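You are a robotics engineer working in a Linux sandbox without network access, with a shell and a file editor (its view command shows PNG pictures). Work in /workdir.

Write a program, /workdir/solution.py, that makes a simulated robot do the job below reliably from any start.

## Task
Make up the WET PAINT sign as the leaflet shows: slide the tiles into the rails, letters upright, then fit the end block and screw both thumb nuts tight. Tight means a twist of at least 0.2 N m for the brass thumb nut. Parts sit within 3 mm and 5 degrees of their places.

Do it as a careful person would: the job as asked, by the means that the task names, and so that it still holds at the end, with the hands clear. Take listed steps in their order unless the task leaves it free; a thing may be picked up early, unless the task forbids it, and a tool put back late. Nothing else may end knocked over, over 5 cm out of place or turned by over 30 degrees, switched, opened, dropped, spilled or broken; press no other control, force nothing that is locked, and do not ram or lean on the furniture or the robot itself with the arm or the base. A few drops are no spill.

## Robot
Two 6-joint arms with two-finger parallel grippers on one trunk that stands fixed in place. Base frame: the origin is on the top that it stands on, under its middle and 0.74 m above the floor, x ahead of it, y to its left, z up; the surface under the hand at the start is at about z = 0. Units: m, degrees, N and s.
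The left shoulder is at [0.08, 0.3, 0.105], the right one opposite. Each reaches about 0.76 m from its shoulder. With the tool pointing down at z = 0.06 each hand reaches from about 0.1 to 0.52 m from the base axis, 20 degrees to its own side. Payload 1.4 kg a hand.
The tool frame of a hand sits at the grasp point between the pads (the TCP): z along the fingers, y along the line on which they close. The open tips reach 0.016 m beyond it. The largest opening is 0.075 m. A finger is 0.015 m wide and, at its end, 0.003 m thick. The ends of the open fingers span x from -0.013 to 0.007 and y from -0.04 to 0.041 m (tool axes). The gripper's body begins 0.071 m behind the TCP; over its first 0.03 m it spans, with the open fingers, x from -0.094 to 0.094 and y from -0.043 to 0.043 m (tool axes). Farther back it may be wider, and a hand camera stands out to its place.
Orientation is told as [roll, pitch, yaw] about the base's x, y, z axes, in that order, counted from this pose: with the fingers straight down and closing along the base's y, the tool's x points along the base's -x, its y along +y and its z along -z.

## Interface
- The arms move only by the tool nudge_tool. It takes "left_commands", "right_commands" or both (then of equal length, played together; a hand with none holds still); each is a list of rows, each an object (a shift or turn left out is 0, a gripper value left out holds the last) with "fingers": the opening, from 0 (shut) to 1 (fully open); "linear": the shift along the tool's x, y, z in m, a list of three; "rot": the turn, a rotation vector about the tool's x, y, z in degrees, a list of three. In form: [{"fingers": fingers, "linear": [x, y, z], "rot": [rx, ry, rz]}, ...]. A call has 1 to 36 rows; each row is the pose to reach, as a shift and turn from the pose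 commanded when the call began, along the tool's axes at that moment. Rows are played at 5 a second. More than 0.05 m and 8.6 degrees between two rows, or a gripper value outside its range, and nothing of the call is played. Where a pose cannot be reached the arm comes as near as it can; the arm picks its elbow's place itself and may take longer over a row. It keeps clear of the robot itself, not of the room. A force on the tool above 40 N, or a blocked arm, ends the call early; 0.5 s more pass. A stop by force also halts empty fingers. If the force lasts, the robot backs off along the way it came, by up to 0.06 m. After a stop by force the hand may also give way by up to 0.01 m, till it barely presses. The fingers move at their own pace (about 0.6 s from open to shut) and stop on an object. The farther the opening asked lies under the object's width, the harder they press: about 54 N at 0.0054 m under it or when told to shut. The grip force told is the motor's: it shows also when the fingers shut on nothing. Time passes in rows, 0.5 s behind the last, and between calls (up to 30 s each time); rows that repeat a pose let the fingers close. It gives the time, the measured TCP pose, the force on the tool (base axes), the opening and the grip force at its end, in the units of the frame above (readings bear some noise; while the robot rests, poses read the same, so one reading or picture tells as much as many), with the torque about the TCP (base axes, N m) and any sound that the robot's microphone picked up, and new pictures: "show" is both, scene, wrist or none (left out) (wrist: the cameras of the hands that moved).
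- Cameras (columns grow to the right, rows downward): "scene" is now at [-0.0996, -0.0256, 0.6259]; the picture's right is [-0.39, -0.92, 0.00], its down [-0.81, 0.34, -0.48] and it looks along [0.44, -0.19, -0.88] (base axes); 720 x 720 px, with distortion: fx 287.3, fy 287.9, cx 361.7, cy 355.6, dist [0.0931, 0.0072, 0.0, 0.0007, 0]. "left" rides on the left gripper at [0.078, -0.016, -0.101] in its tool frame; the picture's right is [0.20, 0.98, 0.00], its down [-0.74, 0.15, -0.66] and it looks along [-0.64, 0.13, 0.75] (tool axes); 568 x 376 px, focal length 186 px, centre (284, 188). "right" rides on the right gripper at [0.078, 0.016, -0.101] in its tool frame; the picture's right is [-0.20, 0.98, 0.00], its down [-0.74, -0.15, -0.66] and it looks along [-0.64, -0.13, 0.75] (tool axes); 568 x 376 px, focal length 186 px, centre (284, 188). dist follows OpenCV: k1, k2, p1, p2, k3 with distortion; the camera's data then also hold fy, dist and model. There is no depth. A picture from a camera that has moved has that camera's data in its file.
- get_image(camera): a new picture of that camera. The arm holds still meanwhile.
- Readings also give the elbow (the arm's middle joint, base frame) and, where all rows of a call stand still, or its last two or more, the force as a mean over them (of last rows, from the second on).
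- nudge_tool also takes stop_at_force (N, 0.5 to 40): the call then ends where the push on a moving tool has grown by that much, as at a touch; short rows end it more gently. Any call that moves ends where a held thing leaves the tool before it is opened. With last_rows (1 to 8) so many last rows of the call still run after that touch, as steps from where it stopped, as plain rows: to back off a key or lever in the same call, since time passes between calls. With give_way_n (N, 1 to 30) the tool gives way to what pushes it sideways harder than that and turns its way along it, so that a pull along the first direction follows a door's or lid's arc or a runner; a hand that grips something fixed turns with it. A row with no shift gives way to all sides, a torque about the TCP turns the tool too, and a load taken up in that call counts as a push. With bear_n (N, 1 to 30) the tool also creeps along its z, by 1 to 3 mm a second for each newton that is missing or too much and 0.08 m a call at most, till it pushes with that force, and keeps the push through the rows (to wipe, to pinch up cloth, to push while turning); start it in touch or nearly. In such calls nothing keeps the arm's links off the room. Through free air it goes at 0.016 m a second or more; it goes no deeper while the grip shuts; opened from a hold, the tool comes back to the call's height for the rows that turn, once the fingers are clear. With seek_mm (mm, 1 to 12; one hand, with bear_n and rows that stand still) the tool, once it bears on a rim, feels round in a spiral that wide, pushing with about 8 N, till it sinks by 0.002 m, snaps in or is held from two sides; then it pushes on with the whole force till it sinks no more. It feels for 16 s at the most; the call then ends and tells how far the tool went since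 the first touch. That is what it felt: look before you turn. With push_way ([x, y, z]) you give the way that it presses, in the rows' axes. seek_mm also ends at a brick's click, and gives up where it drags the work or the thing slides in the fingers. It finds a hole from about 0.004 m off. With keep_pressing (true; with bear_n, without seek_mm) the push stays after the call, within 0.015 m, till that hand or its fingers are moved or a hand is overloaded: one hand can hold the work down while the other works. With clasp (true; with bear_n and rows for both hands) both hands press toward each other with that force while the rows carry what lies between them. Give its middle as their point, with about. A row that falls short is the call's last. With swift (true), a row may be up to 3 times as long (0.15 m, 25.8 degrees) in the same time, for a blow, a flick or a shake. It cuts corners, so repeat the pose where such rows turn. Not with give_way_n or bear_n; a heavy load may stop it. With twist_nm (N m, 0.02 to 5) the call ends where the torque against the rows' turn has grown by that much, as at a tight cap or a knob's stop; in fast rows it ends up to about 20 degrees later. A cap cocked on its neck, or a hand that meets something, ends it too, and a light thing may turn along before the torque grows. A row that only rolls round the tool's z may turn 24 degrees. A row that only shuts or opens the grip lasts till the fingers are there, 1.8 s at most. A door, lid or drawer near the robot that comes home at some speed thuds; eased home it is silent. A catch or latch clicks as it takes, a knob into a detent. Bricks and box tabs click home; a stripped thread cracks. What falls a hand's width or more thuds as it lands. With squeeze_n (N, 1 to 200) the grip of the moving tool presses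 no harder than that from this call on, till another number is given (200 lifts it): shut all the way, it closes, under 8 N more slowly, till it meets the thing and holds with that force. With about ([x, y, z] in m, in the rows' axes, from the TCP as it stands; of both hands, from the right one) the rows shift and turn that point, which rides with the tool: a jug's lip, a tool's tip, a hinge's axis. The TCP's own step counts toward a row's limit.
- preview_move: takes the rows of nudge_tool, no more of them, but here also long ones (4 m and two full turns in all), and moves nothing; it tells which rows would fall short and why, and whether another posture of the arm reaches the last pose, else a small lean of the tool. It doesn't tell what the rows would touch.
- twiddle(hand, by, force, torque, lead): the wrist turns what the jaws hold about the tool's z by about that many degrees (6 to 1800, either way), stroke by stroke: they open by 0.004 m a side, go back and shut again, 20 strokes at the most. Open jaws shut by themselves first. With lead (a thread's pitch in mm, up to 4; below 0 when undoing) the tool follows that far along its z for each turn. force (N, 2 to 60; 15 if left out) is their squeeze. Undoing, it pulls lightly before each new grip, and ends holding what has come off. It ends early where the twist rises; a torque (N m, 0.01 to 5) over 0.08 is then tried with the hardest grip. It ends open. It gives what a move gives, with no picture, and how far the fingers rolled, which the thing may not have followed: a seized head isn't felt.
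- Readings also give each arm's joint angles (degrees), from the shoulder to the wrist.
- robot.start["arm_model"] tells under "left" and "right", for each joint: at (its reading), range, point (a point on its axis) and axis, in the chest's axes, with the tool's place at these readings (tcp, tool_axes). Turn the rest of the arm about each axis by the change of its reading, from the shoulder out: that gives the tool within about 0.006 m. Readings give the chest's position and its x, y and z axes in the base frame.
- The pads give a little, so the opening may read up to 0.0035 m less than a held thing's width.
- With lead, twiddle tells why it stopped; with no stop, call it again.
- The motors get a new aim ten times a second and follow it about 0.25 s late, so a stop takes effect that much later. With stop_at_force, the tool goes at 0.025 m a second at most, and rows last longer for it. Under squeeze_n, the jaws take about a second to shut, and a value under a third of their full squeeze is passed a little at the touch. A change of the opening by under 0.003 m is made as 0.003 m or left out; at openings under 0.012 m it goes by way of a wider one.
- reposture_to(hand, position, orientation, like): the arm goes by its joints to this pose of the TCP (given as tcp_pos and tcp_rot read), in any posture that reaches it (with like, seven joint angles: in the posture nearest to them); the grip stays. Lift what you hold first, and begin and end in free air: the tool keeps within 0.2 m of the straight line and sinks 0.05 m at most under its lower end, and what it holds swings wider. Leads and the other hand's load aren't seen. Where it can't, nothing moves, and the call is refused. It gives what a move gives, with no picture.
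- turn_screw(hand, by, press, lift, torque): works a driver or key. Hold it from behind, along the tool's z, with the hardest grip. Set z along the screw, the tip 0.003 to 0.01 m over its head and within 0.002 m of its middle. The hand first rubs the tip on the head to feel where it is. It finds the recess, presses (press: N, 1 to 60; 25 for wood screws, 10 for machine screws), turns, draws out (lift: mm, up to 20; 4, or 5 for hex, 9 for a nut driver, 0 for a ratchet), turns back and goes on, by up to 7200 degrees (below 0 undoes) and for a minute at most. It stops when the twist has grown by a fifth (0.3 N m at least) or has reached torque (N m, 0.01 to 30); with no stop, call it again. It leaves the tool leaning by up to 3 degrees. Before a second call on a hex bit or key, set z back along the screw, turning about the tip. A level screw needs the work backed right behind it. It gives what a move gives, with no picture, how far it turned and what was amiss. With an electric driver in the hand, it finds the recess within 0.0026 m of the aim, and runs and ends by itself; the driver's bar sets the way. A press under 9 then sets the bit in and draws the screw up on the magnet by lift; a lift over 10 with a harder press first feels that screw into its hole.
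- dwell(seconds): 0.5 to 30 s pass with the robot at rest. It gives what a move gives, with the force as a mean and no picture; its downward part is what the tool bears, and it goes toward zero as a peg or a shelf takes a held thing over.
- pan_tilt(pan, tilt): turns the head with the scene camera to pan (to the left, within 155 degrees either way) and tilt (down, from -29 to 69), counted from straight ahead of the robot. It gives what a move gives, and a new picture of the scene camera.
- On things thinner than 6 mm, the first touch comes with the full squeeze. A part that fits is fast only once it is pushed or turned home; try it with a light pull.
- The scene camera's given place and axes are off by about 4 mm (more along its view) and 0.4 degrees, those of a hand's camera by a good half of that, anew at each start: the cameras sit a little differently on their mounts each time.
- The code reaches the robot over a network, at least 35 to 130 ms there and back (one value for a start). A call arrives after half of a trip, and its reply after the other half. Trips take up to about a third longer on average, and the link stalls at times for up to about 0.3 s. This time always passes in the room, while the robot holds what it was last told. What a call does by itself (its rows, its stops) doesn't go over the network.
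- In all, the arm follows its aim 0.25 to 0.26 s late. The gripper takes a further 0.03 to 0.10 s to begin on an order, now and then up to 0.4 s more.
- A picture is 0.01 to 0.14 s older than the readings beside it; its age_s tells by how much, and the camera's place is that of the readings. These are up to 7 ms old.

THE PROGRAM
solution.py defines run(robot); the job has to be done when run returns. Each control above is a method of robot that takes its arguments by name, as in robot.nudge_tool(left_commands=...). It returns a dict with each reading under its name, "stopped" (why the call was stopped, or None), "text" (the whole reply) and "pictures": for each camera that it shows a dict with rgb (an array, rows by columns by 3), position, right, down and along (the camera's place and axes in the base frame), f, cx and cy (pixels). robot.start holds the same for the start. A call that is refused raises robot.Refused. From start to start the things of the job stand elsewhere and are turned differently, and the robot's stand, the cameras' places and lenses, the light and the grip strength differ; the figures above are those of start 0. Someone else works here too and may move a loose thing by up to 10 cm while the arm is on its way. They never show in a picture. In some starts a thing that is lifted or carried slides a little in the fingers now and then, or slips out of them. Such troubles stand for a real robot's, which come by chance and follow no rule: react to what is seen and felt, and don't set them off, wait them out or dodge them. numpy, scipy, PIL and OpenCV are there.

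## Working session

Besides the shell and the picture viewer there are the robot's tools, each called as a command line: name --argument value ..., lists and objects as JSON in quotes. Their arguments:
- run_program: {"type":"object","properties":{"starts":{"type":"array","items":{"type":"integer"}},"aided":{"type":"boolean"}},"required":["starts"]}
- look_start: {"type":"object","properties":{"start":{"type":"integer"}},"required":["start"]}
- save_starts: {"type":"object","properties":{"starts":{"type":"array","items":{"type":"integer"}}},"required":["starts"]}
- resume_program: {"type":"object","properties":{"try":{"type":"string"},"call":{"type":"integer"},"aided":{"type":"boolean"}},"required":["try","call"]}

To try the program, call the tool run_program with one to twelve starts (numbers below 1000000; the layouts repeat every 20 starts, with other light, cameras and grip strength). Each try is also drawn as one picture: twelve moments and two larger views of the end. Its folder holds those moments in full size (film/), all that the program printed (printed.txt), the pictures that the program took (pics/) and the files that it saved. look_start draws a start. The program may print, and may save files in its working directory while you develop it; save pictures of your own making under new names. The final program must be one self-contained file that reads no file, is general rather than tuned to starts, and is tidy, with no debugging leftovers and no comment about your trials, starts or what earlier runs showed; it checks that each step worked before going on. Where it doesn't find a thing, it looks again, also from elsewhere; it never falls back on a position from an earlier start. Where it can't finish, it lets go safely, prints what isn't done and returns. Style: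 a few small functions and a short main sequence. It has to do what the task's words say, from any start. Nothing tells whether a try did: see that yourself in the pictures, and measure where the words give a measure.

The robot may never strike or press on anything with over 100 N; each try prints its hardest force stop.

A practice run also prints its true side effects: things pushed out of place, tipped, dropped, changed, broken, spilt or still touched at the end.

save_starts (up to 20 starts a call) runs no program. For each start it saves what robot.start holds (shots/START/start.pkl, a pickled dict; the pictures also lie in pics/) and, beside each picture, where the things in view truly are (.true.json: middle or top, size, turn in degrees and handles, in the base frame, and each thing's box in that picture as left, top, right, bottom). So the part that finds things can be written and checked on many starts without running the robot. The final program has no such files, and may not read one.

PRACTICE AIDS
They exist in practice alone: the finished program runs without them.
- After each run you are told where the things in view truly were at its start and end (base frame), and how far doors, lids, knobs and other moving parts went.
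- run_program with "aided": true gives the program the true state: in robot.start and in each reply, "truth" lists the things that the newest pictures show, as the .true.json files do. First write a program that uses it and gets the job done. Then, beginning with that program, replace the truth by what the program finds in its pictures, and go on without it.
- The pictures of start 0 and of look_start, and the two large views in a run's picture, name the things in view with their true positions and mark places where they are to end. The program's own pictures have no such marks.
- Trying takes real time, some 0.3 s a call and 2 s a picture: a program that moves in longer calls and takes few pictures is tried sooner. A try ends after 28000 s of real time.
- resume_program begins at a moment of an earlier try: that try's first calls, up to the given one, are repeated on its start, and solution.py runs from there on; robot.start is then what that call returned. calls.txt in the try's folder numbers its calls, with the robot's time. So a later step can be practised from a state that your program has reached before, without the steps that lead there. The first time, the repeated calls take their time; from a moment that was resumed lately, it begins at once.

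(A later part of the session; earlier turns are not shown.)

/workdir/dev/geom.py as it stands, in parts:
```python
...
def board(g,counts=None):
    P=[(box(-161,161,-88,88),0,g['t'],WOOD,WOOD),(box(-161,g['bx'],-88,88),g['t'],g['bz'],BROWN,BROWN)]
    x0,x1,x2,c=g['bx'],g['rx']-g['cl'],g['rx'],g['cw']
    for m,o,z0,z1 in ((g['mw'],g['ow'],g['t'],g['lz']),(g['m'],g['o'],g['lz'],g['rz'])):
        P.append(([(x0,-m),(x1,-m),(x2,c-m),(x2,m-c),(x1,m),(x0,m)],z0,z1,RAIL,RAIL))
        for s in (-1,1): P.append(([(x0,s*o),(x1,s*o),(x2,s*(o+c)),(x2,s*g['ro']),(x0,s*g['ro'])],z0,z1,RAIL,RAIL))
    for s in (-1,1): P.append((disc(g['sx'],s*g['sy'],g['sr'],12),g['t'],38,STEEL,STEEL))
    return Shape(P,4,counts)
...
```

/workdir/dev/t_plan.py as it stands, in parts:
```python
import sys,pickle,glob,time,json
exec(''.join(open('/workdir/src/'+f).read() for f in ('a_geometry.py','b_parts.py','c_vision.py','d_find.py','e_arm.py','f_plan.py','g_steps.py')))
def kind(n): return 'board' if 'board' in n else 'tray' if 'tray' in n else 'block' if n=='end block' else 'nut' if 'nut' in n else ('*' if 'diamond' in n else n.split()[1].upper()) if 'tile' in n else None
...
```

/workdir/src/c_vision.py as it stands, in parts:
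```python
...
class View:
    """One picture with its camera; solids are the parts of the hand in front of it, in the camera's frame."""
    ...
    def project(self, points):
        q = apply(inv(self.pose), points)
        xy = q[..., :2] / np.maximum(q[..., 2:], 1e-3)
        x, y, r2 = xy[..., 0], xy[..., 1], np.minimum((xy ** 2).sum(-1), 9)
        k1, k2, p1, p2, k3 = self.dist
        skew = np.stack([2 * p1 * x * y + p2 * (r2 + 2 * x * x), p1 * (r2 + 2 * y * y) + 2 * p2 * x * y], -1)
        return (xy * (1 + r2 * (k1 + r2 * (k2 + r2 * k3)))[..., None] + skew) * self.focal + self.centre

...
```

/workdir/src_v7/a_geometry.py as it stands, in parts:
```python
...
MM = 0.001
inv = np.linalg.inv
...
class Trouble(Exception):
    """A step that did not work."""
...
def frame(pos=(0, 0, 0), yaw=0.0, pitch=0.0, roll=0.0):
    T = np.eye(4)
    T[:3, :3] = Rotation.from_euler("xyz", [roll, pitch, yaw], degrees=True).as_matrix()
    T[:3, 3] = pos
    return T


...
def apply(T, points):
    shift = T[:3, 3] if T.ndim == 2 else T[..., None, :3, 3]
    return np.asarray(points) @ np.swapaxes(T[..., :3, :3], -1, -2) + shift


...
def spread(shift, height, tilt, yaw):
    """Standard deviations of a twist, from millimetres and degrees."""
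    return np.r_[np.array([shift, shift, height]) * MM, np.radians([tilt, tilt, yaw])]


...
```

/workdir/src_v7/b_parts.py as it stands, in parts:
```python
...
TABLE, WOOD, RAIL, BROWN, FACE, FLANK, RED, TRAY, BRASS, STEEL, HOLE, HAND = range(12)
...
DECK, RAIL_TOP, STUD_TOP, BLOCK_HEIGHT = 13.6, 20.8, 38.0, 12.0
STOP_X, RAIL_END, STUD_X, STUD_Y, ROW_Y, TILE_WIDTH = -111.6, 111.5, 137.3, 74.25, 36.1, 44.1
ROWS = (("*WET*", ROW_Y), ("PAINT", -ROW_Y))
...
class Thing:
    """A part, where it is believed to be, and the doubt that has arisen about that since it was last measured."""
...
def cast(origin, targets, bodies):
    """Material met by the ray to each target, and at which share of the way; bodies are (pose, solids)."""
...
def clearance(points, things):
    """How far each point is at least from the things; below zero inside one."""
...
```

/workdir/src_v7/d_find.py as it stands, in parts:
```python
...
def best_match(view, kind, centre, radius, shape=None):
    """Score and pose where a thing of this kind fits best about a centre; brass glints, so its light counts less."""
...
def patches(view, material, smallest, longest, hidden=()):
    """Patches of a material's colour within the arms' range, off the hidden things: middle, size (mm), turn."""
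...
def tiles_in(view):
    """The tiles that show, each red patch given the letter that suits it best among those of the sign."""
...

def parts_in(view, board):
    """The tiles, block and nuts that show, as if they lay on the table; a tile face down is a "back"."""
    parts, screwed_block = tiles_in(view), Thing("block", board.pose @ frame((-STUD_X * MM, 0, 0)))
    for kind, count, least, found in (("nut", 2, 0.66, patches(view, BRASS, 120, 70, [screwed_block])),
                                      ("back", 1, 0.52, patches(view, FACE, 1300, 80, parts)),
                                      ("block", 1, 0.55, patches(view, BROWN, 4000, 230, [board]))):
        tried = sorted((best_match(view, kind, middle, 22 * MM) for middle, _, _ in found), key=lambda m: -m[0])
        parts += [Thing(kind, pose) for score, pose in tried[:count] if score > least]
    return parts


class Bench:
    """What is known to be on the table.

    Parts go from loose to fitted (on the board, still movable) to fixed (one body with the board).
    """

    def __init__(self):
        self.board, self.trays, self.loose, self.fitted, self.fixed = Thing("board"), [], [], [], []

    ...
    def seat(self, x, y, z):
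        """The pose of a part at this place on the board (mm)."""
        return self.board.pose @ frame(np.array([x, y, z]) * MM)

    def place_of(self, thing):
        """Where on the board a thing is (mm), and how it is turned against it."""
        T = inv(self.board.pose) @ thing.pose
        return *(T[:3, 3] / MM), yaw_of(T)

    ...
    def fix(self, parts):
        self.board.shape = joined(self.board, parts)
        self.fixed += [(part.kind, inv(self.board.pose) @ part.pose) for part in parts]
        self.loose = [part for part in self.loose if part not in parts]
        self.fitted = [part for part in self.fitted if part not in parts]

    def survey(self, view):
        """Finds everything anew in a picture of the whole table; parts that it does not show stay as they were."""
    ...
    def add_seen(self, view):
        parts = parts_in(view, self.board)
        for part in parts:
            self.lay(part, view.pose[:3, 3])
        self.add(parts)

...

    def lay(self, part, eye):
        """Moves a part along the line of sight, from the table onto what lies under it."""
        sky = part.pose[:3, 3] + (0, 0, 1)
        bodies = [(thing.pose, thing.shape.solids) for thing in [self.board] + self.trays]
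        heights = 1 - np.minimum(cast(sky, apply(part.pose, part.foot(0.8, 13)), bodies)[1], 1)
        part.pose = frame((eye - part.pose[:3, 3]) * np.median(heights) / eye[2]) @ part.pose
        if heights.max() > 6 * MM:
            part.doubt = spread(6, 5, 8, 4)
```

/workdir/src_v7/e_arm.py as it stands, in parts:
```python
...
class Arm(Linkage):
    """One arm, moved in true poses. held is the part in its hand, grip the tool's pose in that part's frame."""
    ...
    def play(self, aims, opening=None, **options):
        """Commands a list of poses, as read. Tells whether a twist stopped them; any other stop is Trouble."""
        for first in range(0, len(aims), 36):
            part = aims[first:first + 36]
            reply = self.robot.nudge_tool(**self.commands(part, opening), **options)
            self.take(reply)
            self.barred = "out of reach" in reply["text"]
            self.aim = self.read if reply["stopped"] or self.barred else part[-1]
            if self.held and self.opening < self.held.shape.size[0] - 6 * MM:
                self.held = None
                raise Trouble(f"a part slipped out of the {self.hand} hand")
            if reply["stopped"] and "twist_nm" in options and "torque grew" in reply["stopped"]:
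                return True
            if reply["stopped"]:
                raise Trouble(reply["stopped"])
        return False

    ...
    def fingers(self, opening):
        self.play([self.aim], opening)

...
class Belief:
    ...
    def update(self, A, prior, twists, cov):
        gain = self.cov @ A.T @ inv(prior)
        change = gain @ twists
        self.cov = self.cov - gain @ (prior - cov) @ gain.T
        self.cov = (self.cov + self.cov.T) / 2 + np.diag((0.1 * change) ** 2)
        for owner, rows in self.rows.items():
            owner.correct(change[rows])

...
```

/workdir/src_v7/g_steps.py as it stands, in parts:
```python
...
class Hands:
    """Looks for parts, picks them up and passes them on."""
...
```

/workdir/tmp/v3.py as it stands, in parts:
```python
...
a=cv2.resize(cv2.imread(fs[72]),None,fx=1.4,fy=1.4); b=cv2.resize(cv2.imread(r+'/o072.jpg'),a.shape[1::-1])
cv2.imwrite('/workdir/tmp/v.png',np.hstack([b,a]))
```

```bash
cd /workdir && cat > dev/t_screw.py <<'E'
import sys,pickle,glob,time,json
from PIL import Image
exec(''.join(open('/workdir/src/'+f).read() for f in ('a_geometry.py','b_parts.py','c_vision.py','d_find.py')))
def load(f):
    p=json.load(open(f.replace('.png','.json'))); p['rgb']=np.array(Image.open(f).convert('RGB')); return View(p)
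rs=sorted(glob.glob('/workdir/runs/04[1245]_start*'))+sorted(glob.glob('/workdir/runs/03*_start*'))
for r in rs:
    fs=sorted(glob.glob(r+'/pics/*scene.png'),key=lambda f:int(f.split('/')[-1].split('_')[0]))
    fs=[f for f in fs if int(f.split('/')[-1].split('_')[0])>0]
    if not fs: continue
    for f in fs[:1]+(fs[-3:] if '404' in r else []):
        v=load(f); b=Bench()
        if f!=fs[0]:
            parts=[Thing(l,b.seat(home_x,y,DECK)) for w,y in ROWS for i,l in enumerate(w) for home_x in [STOP_X+(i+.5)*TILE_WIDTH]]+[Thing('block',b.seat(STUD_X,0,DECK))]; b.fix(parts)
        s,pose=best_match(v,'board',(0.3,0,0),0.4,b.board.shape); b.board.pose=pose
        out=[]
        for m,size,_ in patches(v,BRASS,60,70):
            q=apply(inv(pose),m)/MM
            if abs(q[0])<185 and abs(q[1])<110:
                sc,p=best_match(v,'nut',m,22*MM); out.append('(%d,%d) %dx%d %.2f'%(q[0],q[1],*size,sc))
        print(r[-12:],'%.2f'%s,out,flush=True)
E
timeout 550 python3 dev/t_screw.py
```

```text
041_start301 0.88 []
041_start305 0.82 []
041_start309 0.84 []
041_start310 0.84 []
041_start312 0.83 []
041_start313 0.82 []
041_start315 0.82 []
041_start319 0.83 []
042_start300 0.86 []
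042_start303 0.86 []
042_start304 0.82 []
042_start307 0.85 []
042_start308 0.86 []
042_start311 0.85 []
042_start321 0.88 []
042_start330 0.83 []
044_start302 0.84 []
044_start306 0.84 []
044_start314 0.83 []
044_start316 0.85 []
044_start317 0.84 []
044_start318 0.85 []
044_start323 0.85 []
044_start343 0.86 []
045_start400 0.84 []
045_start401 0.86 []
045_start402 0.84 []
045_start403 0.88 []
045_start404 0.84 []
045_start404 0.79 ['(-159,65) 25x31 0.70', '(138,66) 24x32 0.69']
045_start404 0.79 ['(-156,68) 26x33 0.69', '(139,69) 22x30 0.70']
045_start404 0.79 ['(-154,66) 27x31 0.70', '(140,68) 24x28 0.70']
045_start405 0.84 []
045_start406 0.83 []
045_start407 0.85 []
045_start408 0.87 []
045_start409 0.84 []
030_start101 0.87 []
030_start102 0.83 []
030_start109 0.85 []
030_start112 0.85 []
030_start117 0.87 []
030_start118 0.83 []
030_start123 0.88 []
030_start128 0.87 []
031_start101 0.87 []
031_start102 0.82 []
031_start109 0.86 []
031_start112 0.85 []
031_start117 0.87 []
031_start118 0.83 []
031_start123 0.88 []
031_start128 0.87 []
033_start121 0.87 []
033_start122 0.84 []
034_start105 0.84 []
034_start106 0.84 []
034_start110 0.85 []
034_start111 0.86 []
034_start113 0.83 []
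034_start114 0.83 []
034_start115 0.84 []
034_start119 0.82 []
034_start129 0.84 []
034_start132 0.85 []
035_start120 0.86 []
035_start124 0.83 []
035_start127 0.86 []
035_start131 0.83 []
035_start136 0.83 []
035_start137 0.87 []
035_start138 0.84 []
035_start143 0.84 []
035_start148 0.89 []
035_start149 0.86 []
036_start140 0.86 []
036_start144 0.83 []
036_start156 0.85 []
036_start157 0.87 []
036_start163 0.88 []
037_start141 0.87 []
037_start142 0.84 []
037_start147 0.86 []
037_start151 0.85 []
037_start152 0.83 []
037_start158 0.85 []
037_start168 0.88 []
037_start169 0.86 []
038_start142 0.47 ['(-140,-92) 23x28 0.74']
039_start146 0.84 []
039_start153 0.82 []
039_start154 0.84 []
039_start160 0.85 []
039_start162 0.83 []
039_start182 0.83 []
039_start183 0.86 []
039_start202 0.83 []
```

```bash
cd /workdir && grep -l screwed_block src_v*/*.py; ls runs | sed 's/_start.*//' | uniq | tr '\n' ' '; grep -l screwed_block runs/*/solution.py | head -3; ls runs/038_start142 | head -20; cat runs/038_start142/out.txt | cut -c1-220 | head -40
```

```text
src_v4/d_find.py
src_v5/d_find.py
src_v6/d_find.py
src_v7/d_find.py
002 003 004 005 006 007 008 009 010 011 012 013 014 015 016 017 018 019 020 021 022 023 024 025 026 027 028 029 030 031 032 033 034 035 036 037 038 039 040 041 042 043 044 045 runs/033_start121/solution.py
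runs/033_start122/solution.py
runs/034_start105/solution.py
calls.pkl
calls.txt
film
film.png
o001.jpg
o002.jpg
o003.jpg
o004.jpg
o005.jpg
o006.jpg
o007.jpg
o008.jpg
o009.jpg
o010.jpg
o011.jpg
o012.jpg
o013.jpg
o014.jpg
o015.jpg
o016.jpg
== cal t=1851 call [4]
 S1 board[367, -146, 0]:0.95 tray:0.80 tray:0.60 nut[234, -227, 0]:0.69
 L2 c13 l [2.3 6.8 1.  2.1 2.2 1.4] >board:0.98
 L3 c15 l [ 2.  -1.5 -0.1  0.2  0.1 -0.2] 
 L4 c17 l [ 0.  -0.1  1.9 -0.6 -0.3 -0.1] 
 L5 c23 r [ 1.9 -0.7  2.4 -1.1 -0.9  3.1] >board:0.86
 L6 c25 r [ 1.4 -0.3  0.1 -0.1  0.1  0.4] nut:0.14
 L7 c27 r [ 0.5 -2.1  0.7  0.2 -0.2  0.2] nut:0.07
 cal left [-0.3  0.6  0.1  2.3 -0.9  0.9] [12.6  3.1  2.   0.5 -0.2  0.1] lens [ 1.4  0.7 -1.6  0.1 -0.  -0.3] 0.95
 cal right [ 0.2  0.4 -0.2 -0.3  0.9 -2.8] [-0.1  0.4  3.6 -0.2 -0.1  0.1] lens [-1.1 -1.2  3.1  0.   0.1  0.3] 0.73
== nut t=1925 call [30]
 plan nut [ 233. -228.    0.] right turn -30 lean 8 op 42 4 calls 4
 L8 c37 r [ 0.1  0.2 -1.8 -0.3 -0.4 -0.3] >nut:0.64
 L9 c39 r [-0.1  0.6 -0.  -0.  -0.   0. ] >nut:0.63
 L10 c47 r [ 1.4 -0.2 -0.1  0.2 -0.2  0.5] >board:0.96 held [ 2.4  0.8  0.4  0.  -0.  -0. ] 0.61 @[136.4 -74.4  47.8 120.9] @[136.4 -74.4  47.8 120.9]
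 L11 c49 r [-0.2 -0.2  0.3  0.   0.1 -0.1] >board:0.97 held [ 0.3 -0.6  0.1 -0.   0.  -0. ] 0.56 @[137.  -74.9  41.2 120.3] @[137.  -74.9  41.2 120.3]
 L12 c52 r [ 0.4 -0.5 -0.3  0.  -0.1 -0.2] >board:0.97 held [ 0.2  0.1  0.1 -0.   0.   0. ] 0.56 @[137.8 -74.   39.  119.9] @[137.8 -74.   39.  119.9]
   settle left [ 0.2  0.1 -4.8 -0.1  0.   0. ] 5
 L13 c70 r [-1.2  2.3  0.2 -0.4  0.2  0.1]  held [-1.1 -0.9 -0.2 -0.   0.   0. ] 0.78 @[135.3 -75.6  29.9  50.4] @[135.3 -75.6  29.9  50.4]
 strokes right lean 0 [210.  12.]
 L14 c78 r [ 0.1 -2.   0.   0.2 -0.1 -0.1] >board:0.84 nut:0.19 @[137.4 -74.4  29.9  -0.1]
   stroke twist 0.05
 L15 c85 r [ 0.2  0.4 -0.1  0.   0.   0.1] >board:0.84 @[138.6 -74.2  27.6  -0.1]
   stroke twist 0.05
 L16 c92 r [ 0.3  0.8  0.3 -0.  -0.2  0.2] >board:0.85 nut:0.15 @[137.3 -74.2  28.8   0.1]
   stroke twist 0.0
 L17 c100 r [-0.7 -0.7 -0.4  0.   0.3 -0.2] >board:0.84 nut:0.54 @[137.8 -74.2  26.3  -0. ]
   stroke twist 0.0
 L18 c107 r [ 0.4 -0.   0.2 -0.  -0.1  0.1] >board:0.83 nut:0.30 @[137.3 -74.3  27.7  -0. ]
   stroke twist 0.05
 L19 c115 r [-0.1 -0.2 -0.   0.   0.  -0. ] >board:0.85 nut:0.22 @[137.3 -74.3  27.2  -0. ]
   stroke twist -0.01
 L20 c123 r [ 0.1  0.4 -0.  -0.  -0.   0.1] >board:0.84 @[137.4 -74.3  25.6   0.1]
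   stroke twist 0.03
 L21 c130 r [-0.3 -0.3 -0.1  0.   0.1 -0.1] >board:0.82 @[137.2 -74.7  25.7   0. ]
   stroke twist 0.06
 L22 c137 r [ 0.1  0.   0.1 -0.  -0.1  0. ] >board:0.83 nut:0.54 @[137.5 -74.1  25.4   0. ]
   stroke twist 0.07
 L23 c145 r [-0.2  0.8 -0.1 -0.1  0.   0.2] >board:0.84 @[137.2 -74.6  25.6   0.1]
   stroke twist 0.11
```

```bash
cd /workdir && cat > dev/t_screw2.py <<'E'
import sys,pickle,glob,time,json
from PIL import Image
exec(''.join(open('/workdir/src/'+f).read() for f in ('a_geometry.py','b_parts.py','c_vision.py','d_find.py')))
def load(f):
    p=json.load(open(f.replace('.png','.json'))); p['rgb']=np.array(Image.open(f).convert('RGB')); return View(p)
num=lambda f:int(f.split('/')[-1].split('_')[0])
rs=sorted(glob.glob('/workdir/runs/04[1245]_start*'))
tiles=[]
for r in rs:
    fs=sorted(glob.glob(r+'/pics/*scene.png'),key=num); fs=[f for f in fs if num(f)>0]
    v=load(fs[0]); b=Bench(); s,pose=best_match(v,'board',(0.3,0,0),0.4,b.board.shape); b.board.pose=pose
    hs=[f for f in sorted(glob.glob(r+'/pics/*t.png'),key=num) if num(f)>0]
    for f in hs[:6]+([h for h in hs if num(h)>870] if '404' in r else []):
        v=load(f); out=[]
        for m,size,_ in patches(v,BRASS,120,70):
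            q=apply(inv(pose),m)/MM
            if -200<q[0]<-80 and abs(q[1])<130:
                sc,p=best_match(v,'nut',m,22*MM); out.append('(%d,%d) %dx%d %.2f'%(q[0],q[1],*size,sc))
                if sc>.55:
                    px=v.project(m+(0,0,.013)); c=cv2.getRectSubPix(v.rgb.astype(np.uint8),(90,90),tuple(map(float,px))); c=cv2.resize(c,(140,140)); cv2.putText(c,'%dx%d %.2f'%(*size,sc),(2,14),0,.45,(0,255,0),1); tiles.append(c)
        if out: print(r[-12:],f.split('/')[-1],out,flush=True)
tiles+=[np.zeros((140,140,3),np.uint8)]*(-len(tiles)%8)
Image.fromarray(np.vstack([np.hstack(tiles[k:k+8]) for k in range(0,len(tiles),8)])).save('tmp/v.png')
E
timeout 550 python3 dev/t_screw2.py
```

```text
041_start310 018_left.png ['(-139,51) 14x10 0.58']
041_start312 015_left.png ['(-111,-29) 9x14 0.58']
042_start304 012_left.png ['(-173,115) 36x18 0.71']
042_start304 026_right.png ['(-185,123) 22x24 0.91']
042_start304 028_right.png ['(-198,120) 24x32 0.76']
045_start404 027_right.png ['(-164,63) 12x10 0.55']
045_start404 873_right.png ['(-154,90) 38x26 0.73']
045_start404 881_right.png ['(-153,83) 30x28 0.73']
045_start404 883_right.png ['(-140,77) 30x30 0.69']
045_start404 896_left.png ['(-136,72) 54x18 0.66']
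045_start404 910_right.png ['(-156,94) 14x26 0.65']
045_start404 918_right.png ['(-147,88) 30x28 0.73']
045_start404 920_right.png ['(-137,78) 32x28 0.68']
045_start404 933_left.png ['(-130,78) 19x47 0.66']
045_start404 955_right.png ['(-142,86) 31x21 0.59']
045_start404 957_right.png ['(-129,78) 32x30 0.67']
045_start404 970_left.png ['(-127,79) 21x47 0.65']
045_start404 992_right.png ['(-133,92) 36x26 0.62']
045_start404 1016_left.png ['(-193,53) 23x59 0.63']
045_start404 1020_left.png ['(-168,66) 56x20 0.64']
045_start404 1025_right.png ['(-154,63) 30x34 0.62']
045_start404 1027_right.png ['(-185,78) 31x29 0.61']
045_start404 1044_right.png ['(-123,91) 26x38 0.63']
045_start404 1076_right.png ['(-113,90) 26x42 0.62']
045_start404 1107_right.png ['(-104,88) 44x28 0.61']
045_start404 1114_left.png ['(-127,79) 20x46 0.66']
045_start408 014_left.png ['(-162,121) 11x14 0.60']
```

View /workdir/tmp/v.png

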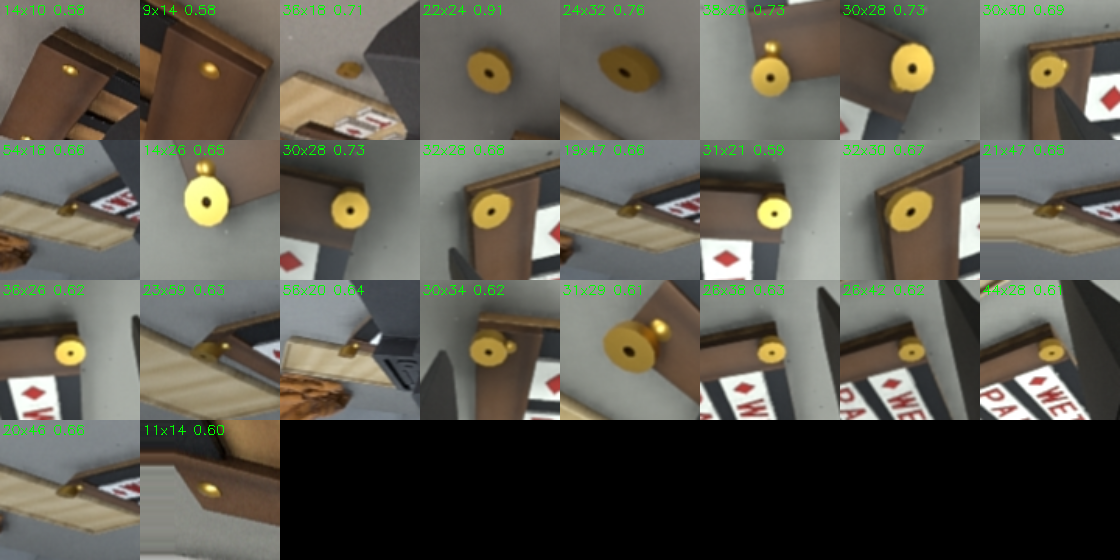

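```bash
cd /workdir && grep -l "slipped\|left the tool\|held thing" runs/*/out.txt runs/*/printed.txt 2>/dev/null | while read f; do echo "$f: $(grep -h "slipped\|left the tool" $f | cut -c1-110 | head -3 | tr '\n' '|')"; done; ls -d runs/0[2-4]*_start* | wc -l
```

```text
runs/016_start43/out.txt:    !! call 321 ['stopped in row 7 (right hand): the held thing left the tool; the commanded pose is now the me|tile 2 of PAINT: a part slipped out of the right hand|
runs/018_start49/out.txt:    !! call 222 ['stopped in row 10 (left hand): the held thing left the tool; the commanded pose is now the me|tile 3 of *WET*: a part slipped out of the left hand|
runs/031_start123/out.txt:    !! call 65 ['stopped in row 7 (right hand): the held thing left the tool; the commanded pose is now the mea|tile 2 of *WET*: a part slipped out of the right hand|
runs/034_start129/out.txt:    !! call 783 ['stopped in row 3 (left hand): the held thing left the tool; the commanded pose is now the mea|a thumb nut: stopped in row 3 (left hand): the held thing left the tool; the commanded pose is now the measure|   !! call 987 ['stopped in row 3 (left hand): the held thing left the tool; the commanded pose is now the mea|
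runs/035_start138/out.txt:    !! call 665 ['stopped in row 5 (right hand): the held thing left the tool; the commanded pose is now the me|a thumb nut: a part slipped out of the right hand|
runs/036_start144/out.txt: the end block: a part slipped out of the right hand|
runs/036_start156/out.txt:    !! call 457 ['stopped in row 6 (left hand): the held thing left the tool; the commanded pose is now the mea|tile 4 of PAINT: a part slipped out of the left hand|the end block: a part slipped out of the left hand|
runs/039_start162/out.txt:    !! call 302 ['stopped in row 8 (right hand): the held thing left the tool; the commanded pose is now the me|tile 2 of PAINT: a part slipped out of the right hand|
runs/041_start301/out.txt:    !! call 645 ['stopped in row 3 (right hand): the held thing left the tool; the commanded pose is now the me|a thumb nut: stopped in row 3 (right hand): the held thing left the tool; the commanded pose is now the measur|   !! call 674 ['stopped in row 4 (right hand): the held thing left the tool; the commanded pose is now the me|
runs/045_start404/printed.txt: a thumb nut: a part slipped out of the right hand|
runs/045_start405/printed.txt: the end block: a part slipped out of the right hand|
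113
```

```bash
cd /workdir && ls runs/045_start404/pics | grep png | sort -n | awk -F_ '$1>600 && $1<760' | tr '\n' ' '; echo; awk '$1>590 && $1<690' runs/045_start404/calls.txt | sed 's/nudge_tool/n/' | tr '\n' ';'
```

```text
607_left.png 609_left.png 618_left.png 620_left.png 626_left.png 630_left.png 636_left.png 649_right.png 651_right.png 660_right.png 662_right.png 670_right.png 680_right.png 687_right.png 689_right.png 704_scene.png 714_right.png 716_right.png 724_right.png 726_right.png 731_right.png 739_right.png 751_left.png 759_left.png 
591 897.4 s n;592 899.0 s n;593 900.0 s n;594 900.7 s reposture_to;595 901.7 s n;596 901.8 s preview_move;597 902.8 s n;598 902.9 s preview_move;599 910.7 s n;600 910.7 s get_image;601 912.1 s n;602 912.1 s get_image;603 913.1 s n;604 913.9 s n;605 915.0 s n;606 915.8 s n;607 917.3 s n;608 918.3 s n;609 919.1 s reposture_to;610 924.9 s n;611 924.9 s get_image;612 927.2 s n;613 927.2 s get_image;614 929.6 s n;615 930.6 s n;616 931.4 s n;617 932.1 s n;618 932.9 s n;619 933.7 s n;620 934.5 s n;621 934.5 s get_image;622 936.8 s n;623 937.6 s n;624 938.4 s n;625 939.2 s n;626 940.0 s n;627 941.8 s n;628 942.7 s n;629 943.9 s n;630 944.7 s reposture_to;631 944.8 s get_image;632 947.8 s n;633 947.9 s preview_move;634 948.8 s n;635 948.9 s preview_move;636 953.0 s n;637 953.1 s get_image;638 956.4 s n;639 956.4 s get_image;640 959.3 s n;641 960.5 s n;642 961.3 s n;643 962.3 s n;644 963.2 s n;645 964.0 s reposture_to;646 966.5 s n;647 967.5 s n;648 968.7 s n;649 969.5 s reposture_to;650 977.2 s n;651 978.0 s n;652 979.2 s n;653 980.0 s reposture_to;654 981.3 s pan_tilt;655 990.1 s n;656 990.2 s preview_move;657 992.7 s n;658 992.8 s preview_move;659 992.9 s preview_move;660 993.8 s n;661 993.9 s preview_move;662 1001.7 s n;663 1003.1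 s n;664 1003.2 s get_image;665 1004.8 s n;666 1004.8 s get_image;667 1005.9 s n;668 1007.1 s n;669 1008.0 s n;670 1008.1 s preview_move;671 1009.1 s n;672 1009.9 s reposture_to;673 1017.7 s n;674 1017.7 s get_image;675 1019.7 s n;676 1019.8 s get_image;677 1021.3 s n;678 1022.1 s n;679 1022.9 s n;680 1023.6 s n;681 1023.7 s get_image;682 1025.3 s n;683 1026.1 s n;684 1026.9 s n;685 1027.7 s n;686 1028.5 s n;687 1029.2 s n;688 1032.7 s n;689 1032.7 s get_image;
```

```bash
cd /workdir && cp -r src src_v8 && python3 - <<'E'
p='src/d_find.py'; s=open(p).read()
old=s[s.index('def parts_in(view, board):'):s.index('class Bench:')]
new='''def parts_in(view, board):
    """The tiles, block and nuts that show, as if they lay on the table; a tile face down is a "back".

    Small patches of brass are the board's screws. On the board's busy ground a part need match less well.
    """
    parts, screwed_block = tiles_in(view), Thing("block", board.pose @ frame((-STUD_X * MM, 0, 0)))
    brass = [patch for patch in patches(view, BRASS, 120, 70) if max(patch[1]) > 18]
    for kind, count, least, found in (("nut", 2, 0.66, brass),
                                      ("back", 1, 0.52, patches(view, FACE, 1300, 80, parts)),
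                                      ("block", 1, 0.55, patches(view, BROWN, 4000, 230, [screwed_block]))):
        tried = sorted((best_match(view, kind, middle, 22 * MM) for middle, _, _ in found), key=lambda m: -m[0])
        parts += [Thing(kind, pose) for score, pose in tried[:count]
                  if score > least - 0.12 * (clearance(pose[None, :3, 3], [board])[0] < 5 * MM)]
    return parts


'''
s=s.replace(old,new)
old=s[s.index('    def lay(self, part, eye):'):]
tail=old[old.index('            part.doubt = spread(6, 5, 8, 4)'):]
new='''    def lay(self, part, eye):
        """Moves a part along the line of sight, from the table onto what lies under it or would hide it."""
        foot, top = apply(part.pose, part.foot(0.8, 13)), (0, 0, part.shape.size[2])
        bodies = [(thing.pose, thing.shape.solids) for thing in [self.board] + self.trays]
        hidden = np.mean(cast(eye, foot + top, bodies)[1] < 1) > 0.4
        source = eye - top if hidden else part.pose[:3, 3] + (0, 0, 1)
        heights = source[2] * (1 - np.minimum(cast(source, foot, bodies)[1], 1))
        part.pose = frame((eye - part.pose[:3, 3]) * np.median(heights) / eye[2]) @ part.pose
        if heights.max() > 6 * MM:
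'''+tail
s=s.replace(old,new); open(p,'w').write(s)
E
diff src_v8/d_find.py src/d_find.py | tail -30
cat > dev/t_onboard.py <<'E'
import sys,pickle,glob,time,json
from PIL import Image
exec(''.join(open('/workdir/src/'+f).read() for f in ('a_geometry.py','b_parts.py','c_vision.py','d_find.py')))
def load(f):
    p=json.load(open(f.replace('.png','.json'))); p['rgb']=np.array(Image.open(f).convert('RGB')); return View(p)
num=lambda f:int(f.split('/')[-1].split('_')[0])
r='/workdir/runs/045_start404'
def bench():
    b=Bench(); parts=[Thing(l,b.seat(STOP_X+(i+.5)*TILE_WIDTH,y,DECK)) for w,y in ROWS for i,l in enumerate(w)]+[Thing('block',b.seat(STUD_X,0,DECK)),Thing('nut',b.seat(STUD_X,STUD_Y,25.6))]; b.fix(parts); return b
for f in sorted(glob.glob(r+'/pics/*scene.png'),key=num)[-5:]:
    b=bench(); b.survey(load(f)); print(f[-14:],[(t.kind,np.round(b.place_of(t),0).tolist()) for t in b.loose])
pose=b.board.pose; trays=b.trays
for f in [h for h in sorted(glob.glob(r+'/pics/*t.png'),key=num) if 870<num(h)<1000]:
    b=bench(); b.board.pose=pose; b.trays=trays; b.add_seen(load(f)); print(f[-14:],[(t.kind,np.round(b.place_of(t),0).tolist()) for t in b.loose])
E
timeout 500 python3 dev/t_onboard.py
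```

```text
>     """The tiles, block and nuts that show, as if they lay on the table; a tile face down is a "back".
> 
>     Small patches of brass are the board's screws. On the board's busy ground a part need match less well.
>     """
81c84,85
<     for kind, count, least, found in (("nut", 2, 0.66, patches(view, BRASS, 120, 70, [screwed_block])),
---
>     brass = [patch for patch in patches(view, BRASS, 120, 70) if max(patch[1]) > 18]
>     for kind, count, least, found in (("nut", 2, 0.66, brass),
83c87
<                                       ("block", 1, 0.55, patches(view, BROWN, 4000, 230, [board]))):
---
>                                       ("block", 1, 0.55, patches(view, BROWN, 4000, 230, [screwed_block]))):
85c89,90
<         parts += [Thing(kind, pose) for score, pose in tried[:count] if score > least]
---
>         parts += [Thing(kind, pose) for score, pose in tried[:count]
>                   if score > least - 0.12 * (clearance(pose[None, :3, 3], [board])[0] < 5 * MM)]
160,161c165,166
<         """Moves a part along the line of sight, from the table onto what lies under it."""
<         sky = part.pose[:3, 3] + (0, 0, 1)
---
>         """Moves a part along the line of sight, from the table onto what lies under it or would hide it."""
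>         foot, top = apply(part.pose, part.foot(0.8, 13)), (0, 0, part.shape.size[2])
163c168,170
<         heights = 1 - np.minimum(cast(sky, apply(part.pose, part.foot(0.8, 13)), bodies)[1], 1)
---
>         hidden = np.mean(cast(eye, foot + top, bodies)[1] < 1) > 0.4
>         source = eye - top if hidden else part.pose[:3, 3] + (0, 0, 1)
>         heights = source[2] * (1 - np.minimum(cast(source, foot, bodies)[1], 1))
/944_scene.png [('nut', [-149.0, 80.0, 25.0, 94.0])]
/981_scene.png [('nut', [-149.0, 79.0, 25.0, 94.0])]
1014_scene.png [('nut', [-148.0, 80.0, 25.0, 94.0])]
1065_scene.png [('nut', [-150.0, 78.0, 25.0, 94.0])]
1096_scene.png [('nut', [-149.0, 78.0, 25.0, 94.0])]
/873_right.png [('nut', [-161.0, 93.0, 0.0, 94.0])]
/875_right.png []
/878_right.png []
/881_right.png [('nut', [-156.0, 86.0, 13.0, 94.0])]
/883_right.png [('nut', [-149.0, 88.0, 24.0, 94.0])]
s/889_left.png []
s/893_left.png []
s/896_left.png [('nut', [-92.0, 87.0, 20.0, 94.0])]
s/898_left.png []
s/900_left.png []
/910_right.png []
/912_right.png []
/915_right.png []
/918_right.png [('nut', [-154.0, 86.0, 22.0, 94.0])]
/920_right.png [('nut', [-144.0, 87.0, 25.0, 94.0])]
s/926_left.png []
s/930_left.png []
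s/933_left.png [('nut', [-107.0, 87.0, 12.0, 94.0])]
s/935_left.png []
s/937_left.png []
/947_right.png []
/949_right.png []
/952_right.png []
/955_right.png [('nut', [-145.0, 92.0, 0.0, 94.0])]
/957_right.png [('nut', [-139.0, 87.0, 25.0, 94.0])]
s/963_left.png [('back', [140.0, -15.0, 26.0, -171.0])]
s/967_left.png []
s/970_left.png [('nut', [-111.0, 88.0, 10.0, 94.0])]
s/972_left.png []
s/974_left.png []
/984_right.png []
/986_right.png []
/989_right.png []
/992_right.png [('nut', [182.0, 106.0, 4.0, 94.0])]
```

```bash
cd /workdir && timeout 550 python3 dev/t_find.py | cut -c1-220
```

```text
start22 16 15 board:4/0 tray:754/-18 tray:13/0 *:9/0 A:9/0 T:7/0 W:8/0 N:1/0 *:1/0 T:1/0 P:2/0 E:2/0 I:1/0 nut:4/0 nut:6/0 block:10/0 (6.6s)
start23 16 15 board:4/0 tray:750/6 tray:5/0 *:6/0 A:6/-1 T:5/0 W:6/0 T:4/0 N:5/-1 *:6/0 P:5/0 E:5/0 I:6/0 nut:4/0 nut:4/0 block:6/0 (6.3s)
start27 16 15 board:3/0 tray:754/1 tray:6/0 A:5/0 *:4/0 W:4/0 T:4/0 N:5/0 *:6/0 T:5/0 E:6/0 I:7/0 P:5/0 nut:4/0 nut:4/0 block:6/0 (6.0s)
start29 16 15 board:5/0 tray:7/0 tray:705/-4 *:2/-1 A:2/0 T:2/0 W:2/-2 T:8/0 N:8/0 *:8/0 P:9/0 E:9/0 I:9/0 nut:4/0 nut:3/0 block:3/0 (6.1s)
start36 16 15 board:10/0 tray:741/7 tray:13/0 A:10/0 *:9/0 W:9/0 T:9/0 *:11/0 N:11/0 T:9/0 I:12/0 E:11/0 P:9/0 nut:7/0 nut:9/0 block:9/0 (5.9s)
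start37 16 15 board:4/0 tray:4/0 tray:716/1 *:3/0 A:5/0 T:3/0 W:5/-1 T:6/0 N:7/0 *:7/0 P:7/0 E:8/0 I:8/0 nut:2/0 nut:3/0 block:4/0 (5.8s)
```

```bash
cd /workdir && cat > dev/t_reg.py <<'E'
import sys,pickle,glob,time,json
from PIL import Image
def ns(d):
    g={}; exec(''.join(open('/workdir/'+d+'/'+f).read() for f in ('a_geometry.py','b_parts.py','c_vision.py','d_find.py')),g); return g
A,B=ns('src_v8'),ns('src'); import numpy as np
num=lambda f:int(f.split('/')[-1].split('_')[0])
for r in sorted(glob.glob('/workdir/runs/04[1245]_start*'))[int(sys.argv[1])::2]:
    f=[f for f in sorted(glob.glob(r+'/pics/*scene.png'),key=num) if num(f)>0][0]
    p=json.load(open(f.replace('.png','.json'))); p['rgb']=np.array(Image.open(f).convert('RGB')); out=[]
    for g in (A,B):
        b=g['Bench'](); b.survey(g['View'](p)); out.append([(t.kind,*(t.pose[:3,3]*1000).round().tolist()) for t in b.loose])
    print(r[-12:],len(out[0]),'same' if out[0]==out[1] else (set(out[0])-set(out[1]),set(out[1])-set(out[0])),flush=True)
E
(timeout 500 python3 dev/t_reg.py 0 > tmp/r0.txt &  timeout 500 python3 dev/t_reg.py 1 > tmp/r1.txt; wait); cat tmp/r0.txt tmp/r1.txt | cut -c1-200
cat > src/z_drop.py <<'E'

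_play=Arm.play; _rng=np.random.default_rng(); _todo={}
def _pl(self,aims,opening=None,**o):
    part=self.held
    key=part and (part.kind if part.kind in('nut','block') else 'tile')
    if part and len(aims)>12 and self.came_from is not None and _todo.get(key,0)>0 and not _todo.get('busy') and _rng.random()<(0.25 if key=='tile' else 1):
        _todo[key]-=1; _todo['busy']=True
        _play(self,aims[:int(_rng.integers(4,len(aims)-1))],opening,**o)
        print(' DROP',part.kind,(part.pose[:3,3]*1000).round(),'on board',np.array(_todo['m'].bench.place_of(part)))
        self.held=None; w=self.opening; self.fingers(w+4*MM); self.fingers(0); raise Trouble('dropped on purpose')
    return _play(self,aims,opening,**o)
Arm.play=_pl
_p2=Hands.persist
def _p3(self,name,step,*a):
    if 'm' not in _todo: _todo.update(m=self,nut=2,block=1,tile=1)
    _todo['busy']=False
    return _p2(self,name,step,*a)
Hands.persist=_p3
E
./mk.sh z_debug.py z_drop.py
```

```text
041_start301 12 same
041_start309 13 same
041_start312 12 same
041_start315 13 same
042_start300 12 same
042_start304 13 same
042_start308 13 same
042_start321 12 same
044_start302 13 same
044_start314 13 same
044_start317 13 same
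044_start323 13 same
045_start400 12 same
045_start402 13 same
045_start404 13 same
045_start406 13 same
045_start408 13 same
041_start305 12 same
041_start310 13 same
041_start313 13 same
041_start319 13 same
042_start303 13 same
042_start307 13 same
042_start311 13 same
042_start330 13 same
044_start306 13 same
044_start316 13 same
044_start318 13 same
044_start343 13 same
045_start401 12 same
045_start403 13 same
045_start405 13 same
045_start407 13 same
045_start409 13 same
1663 solution.py
```

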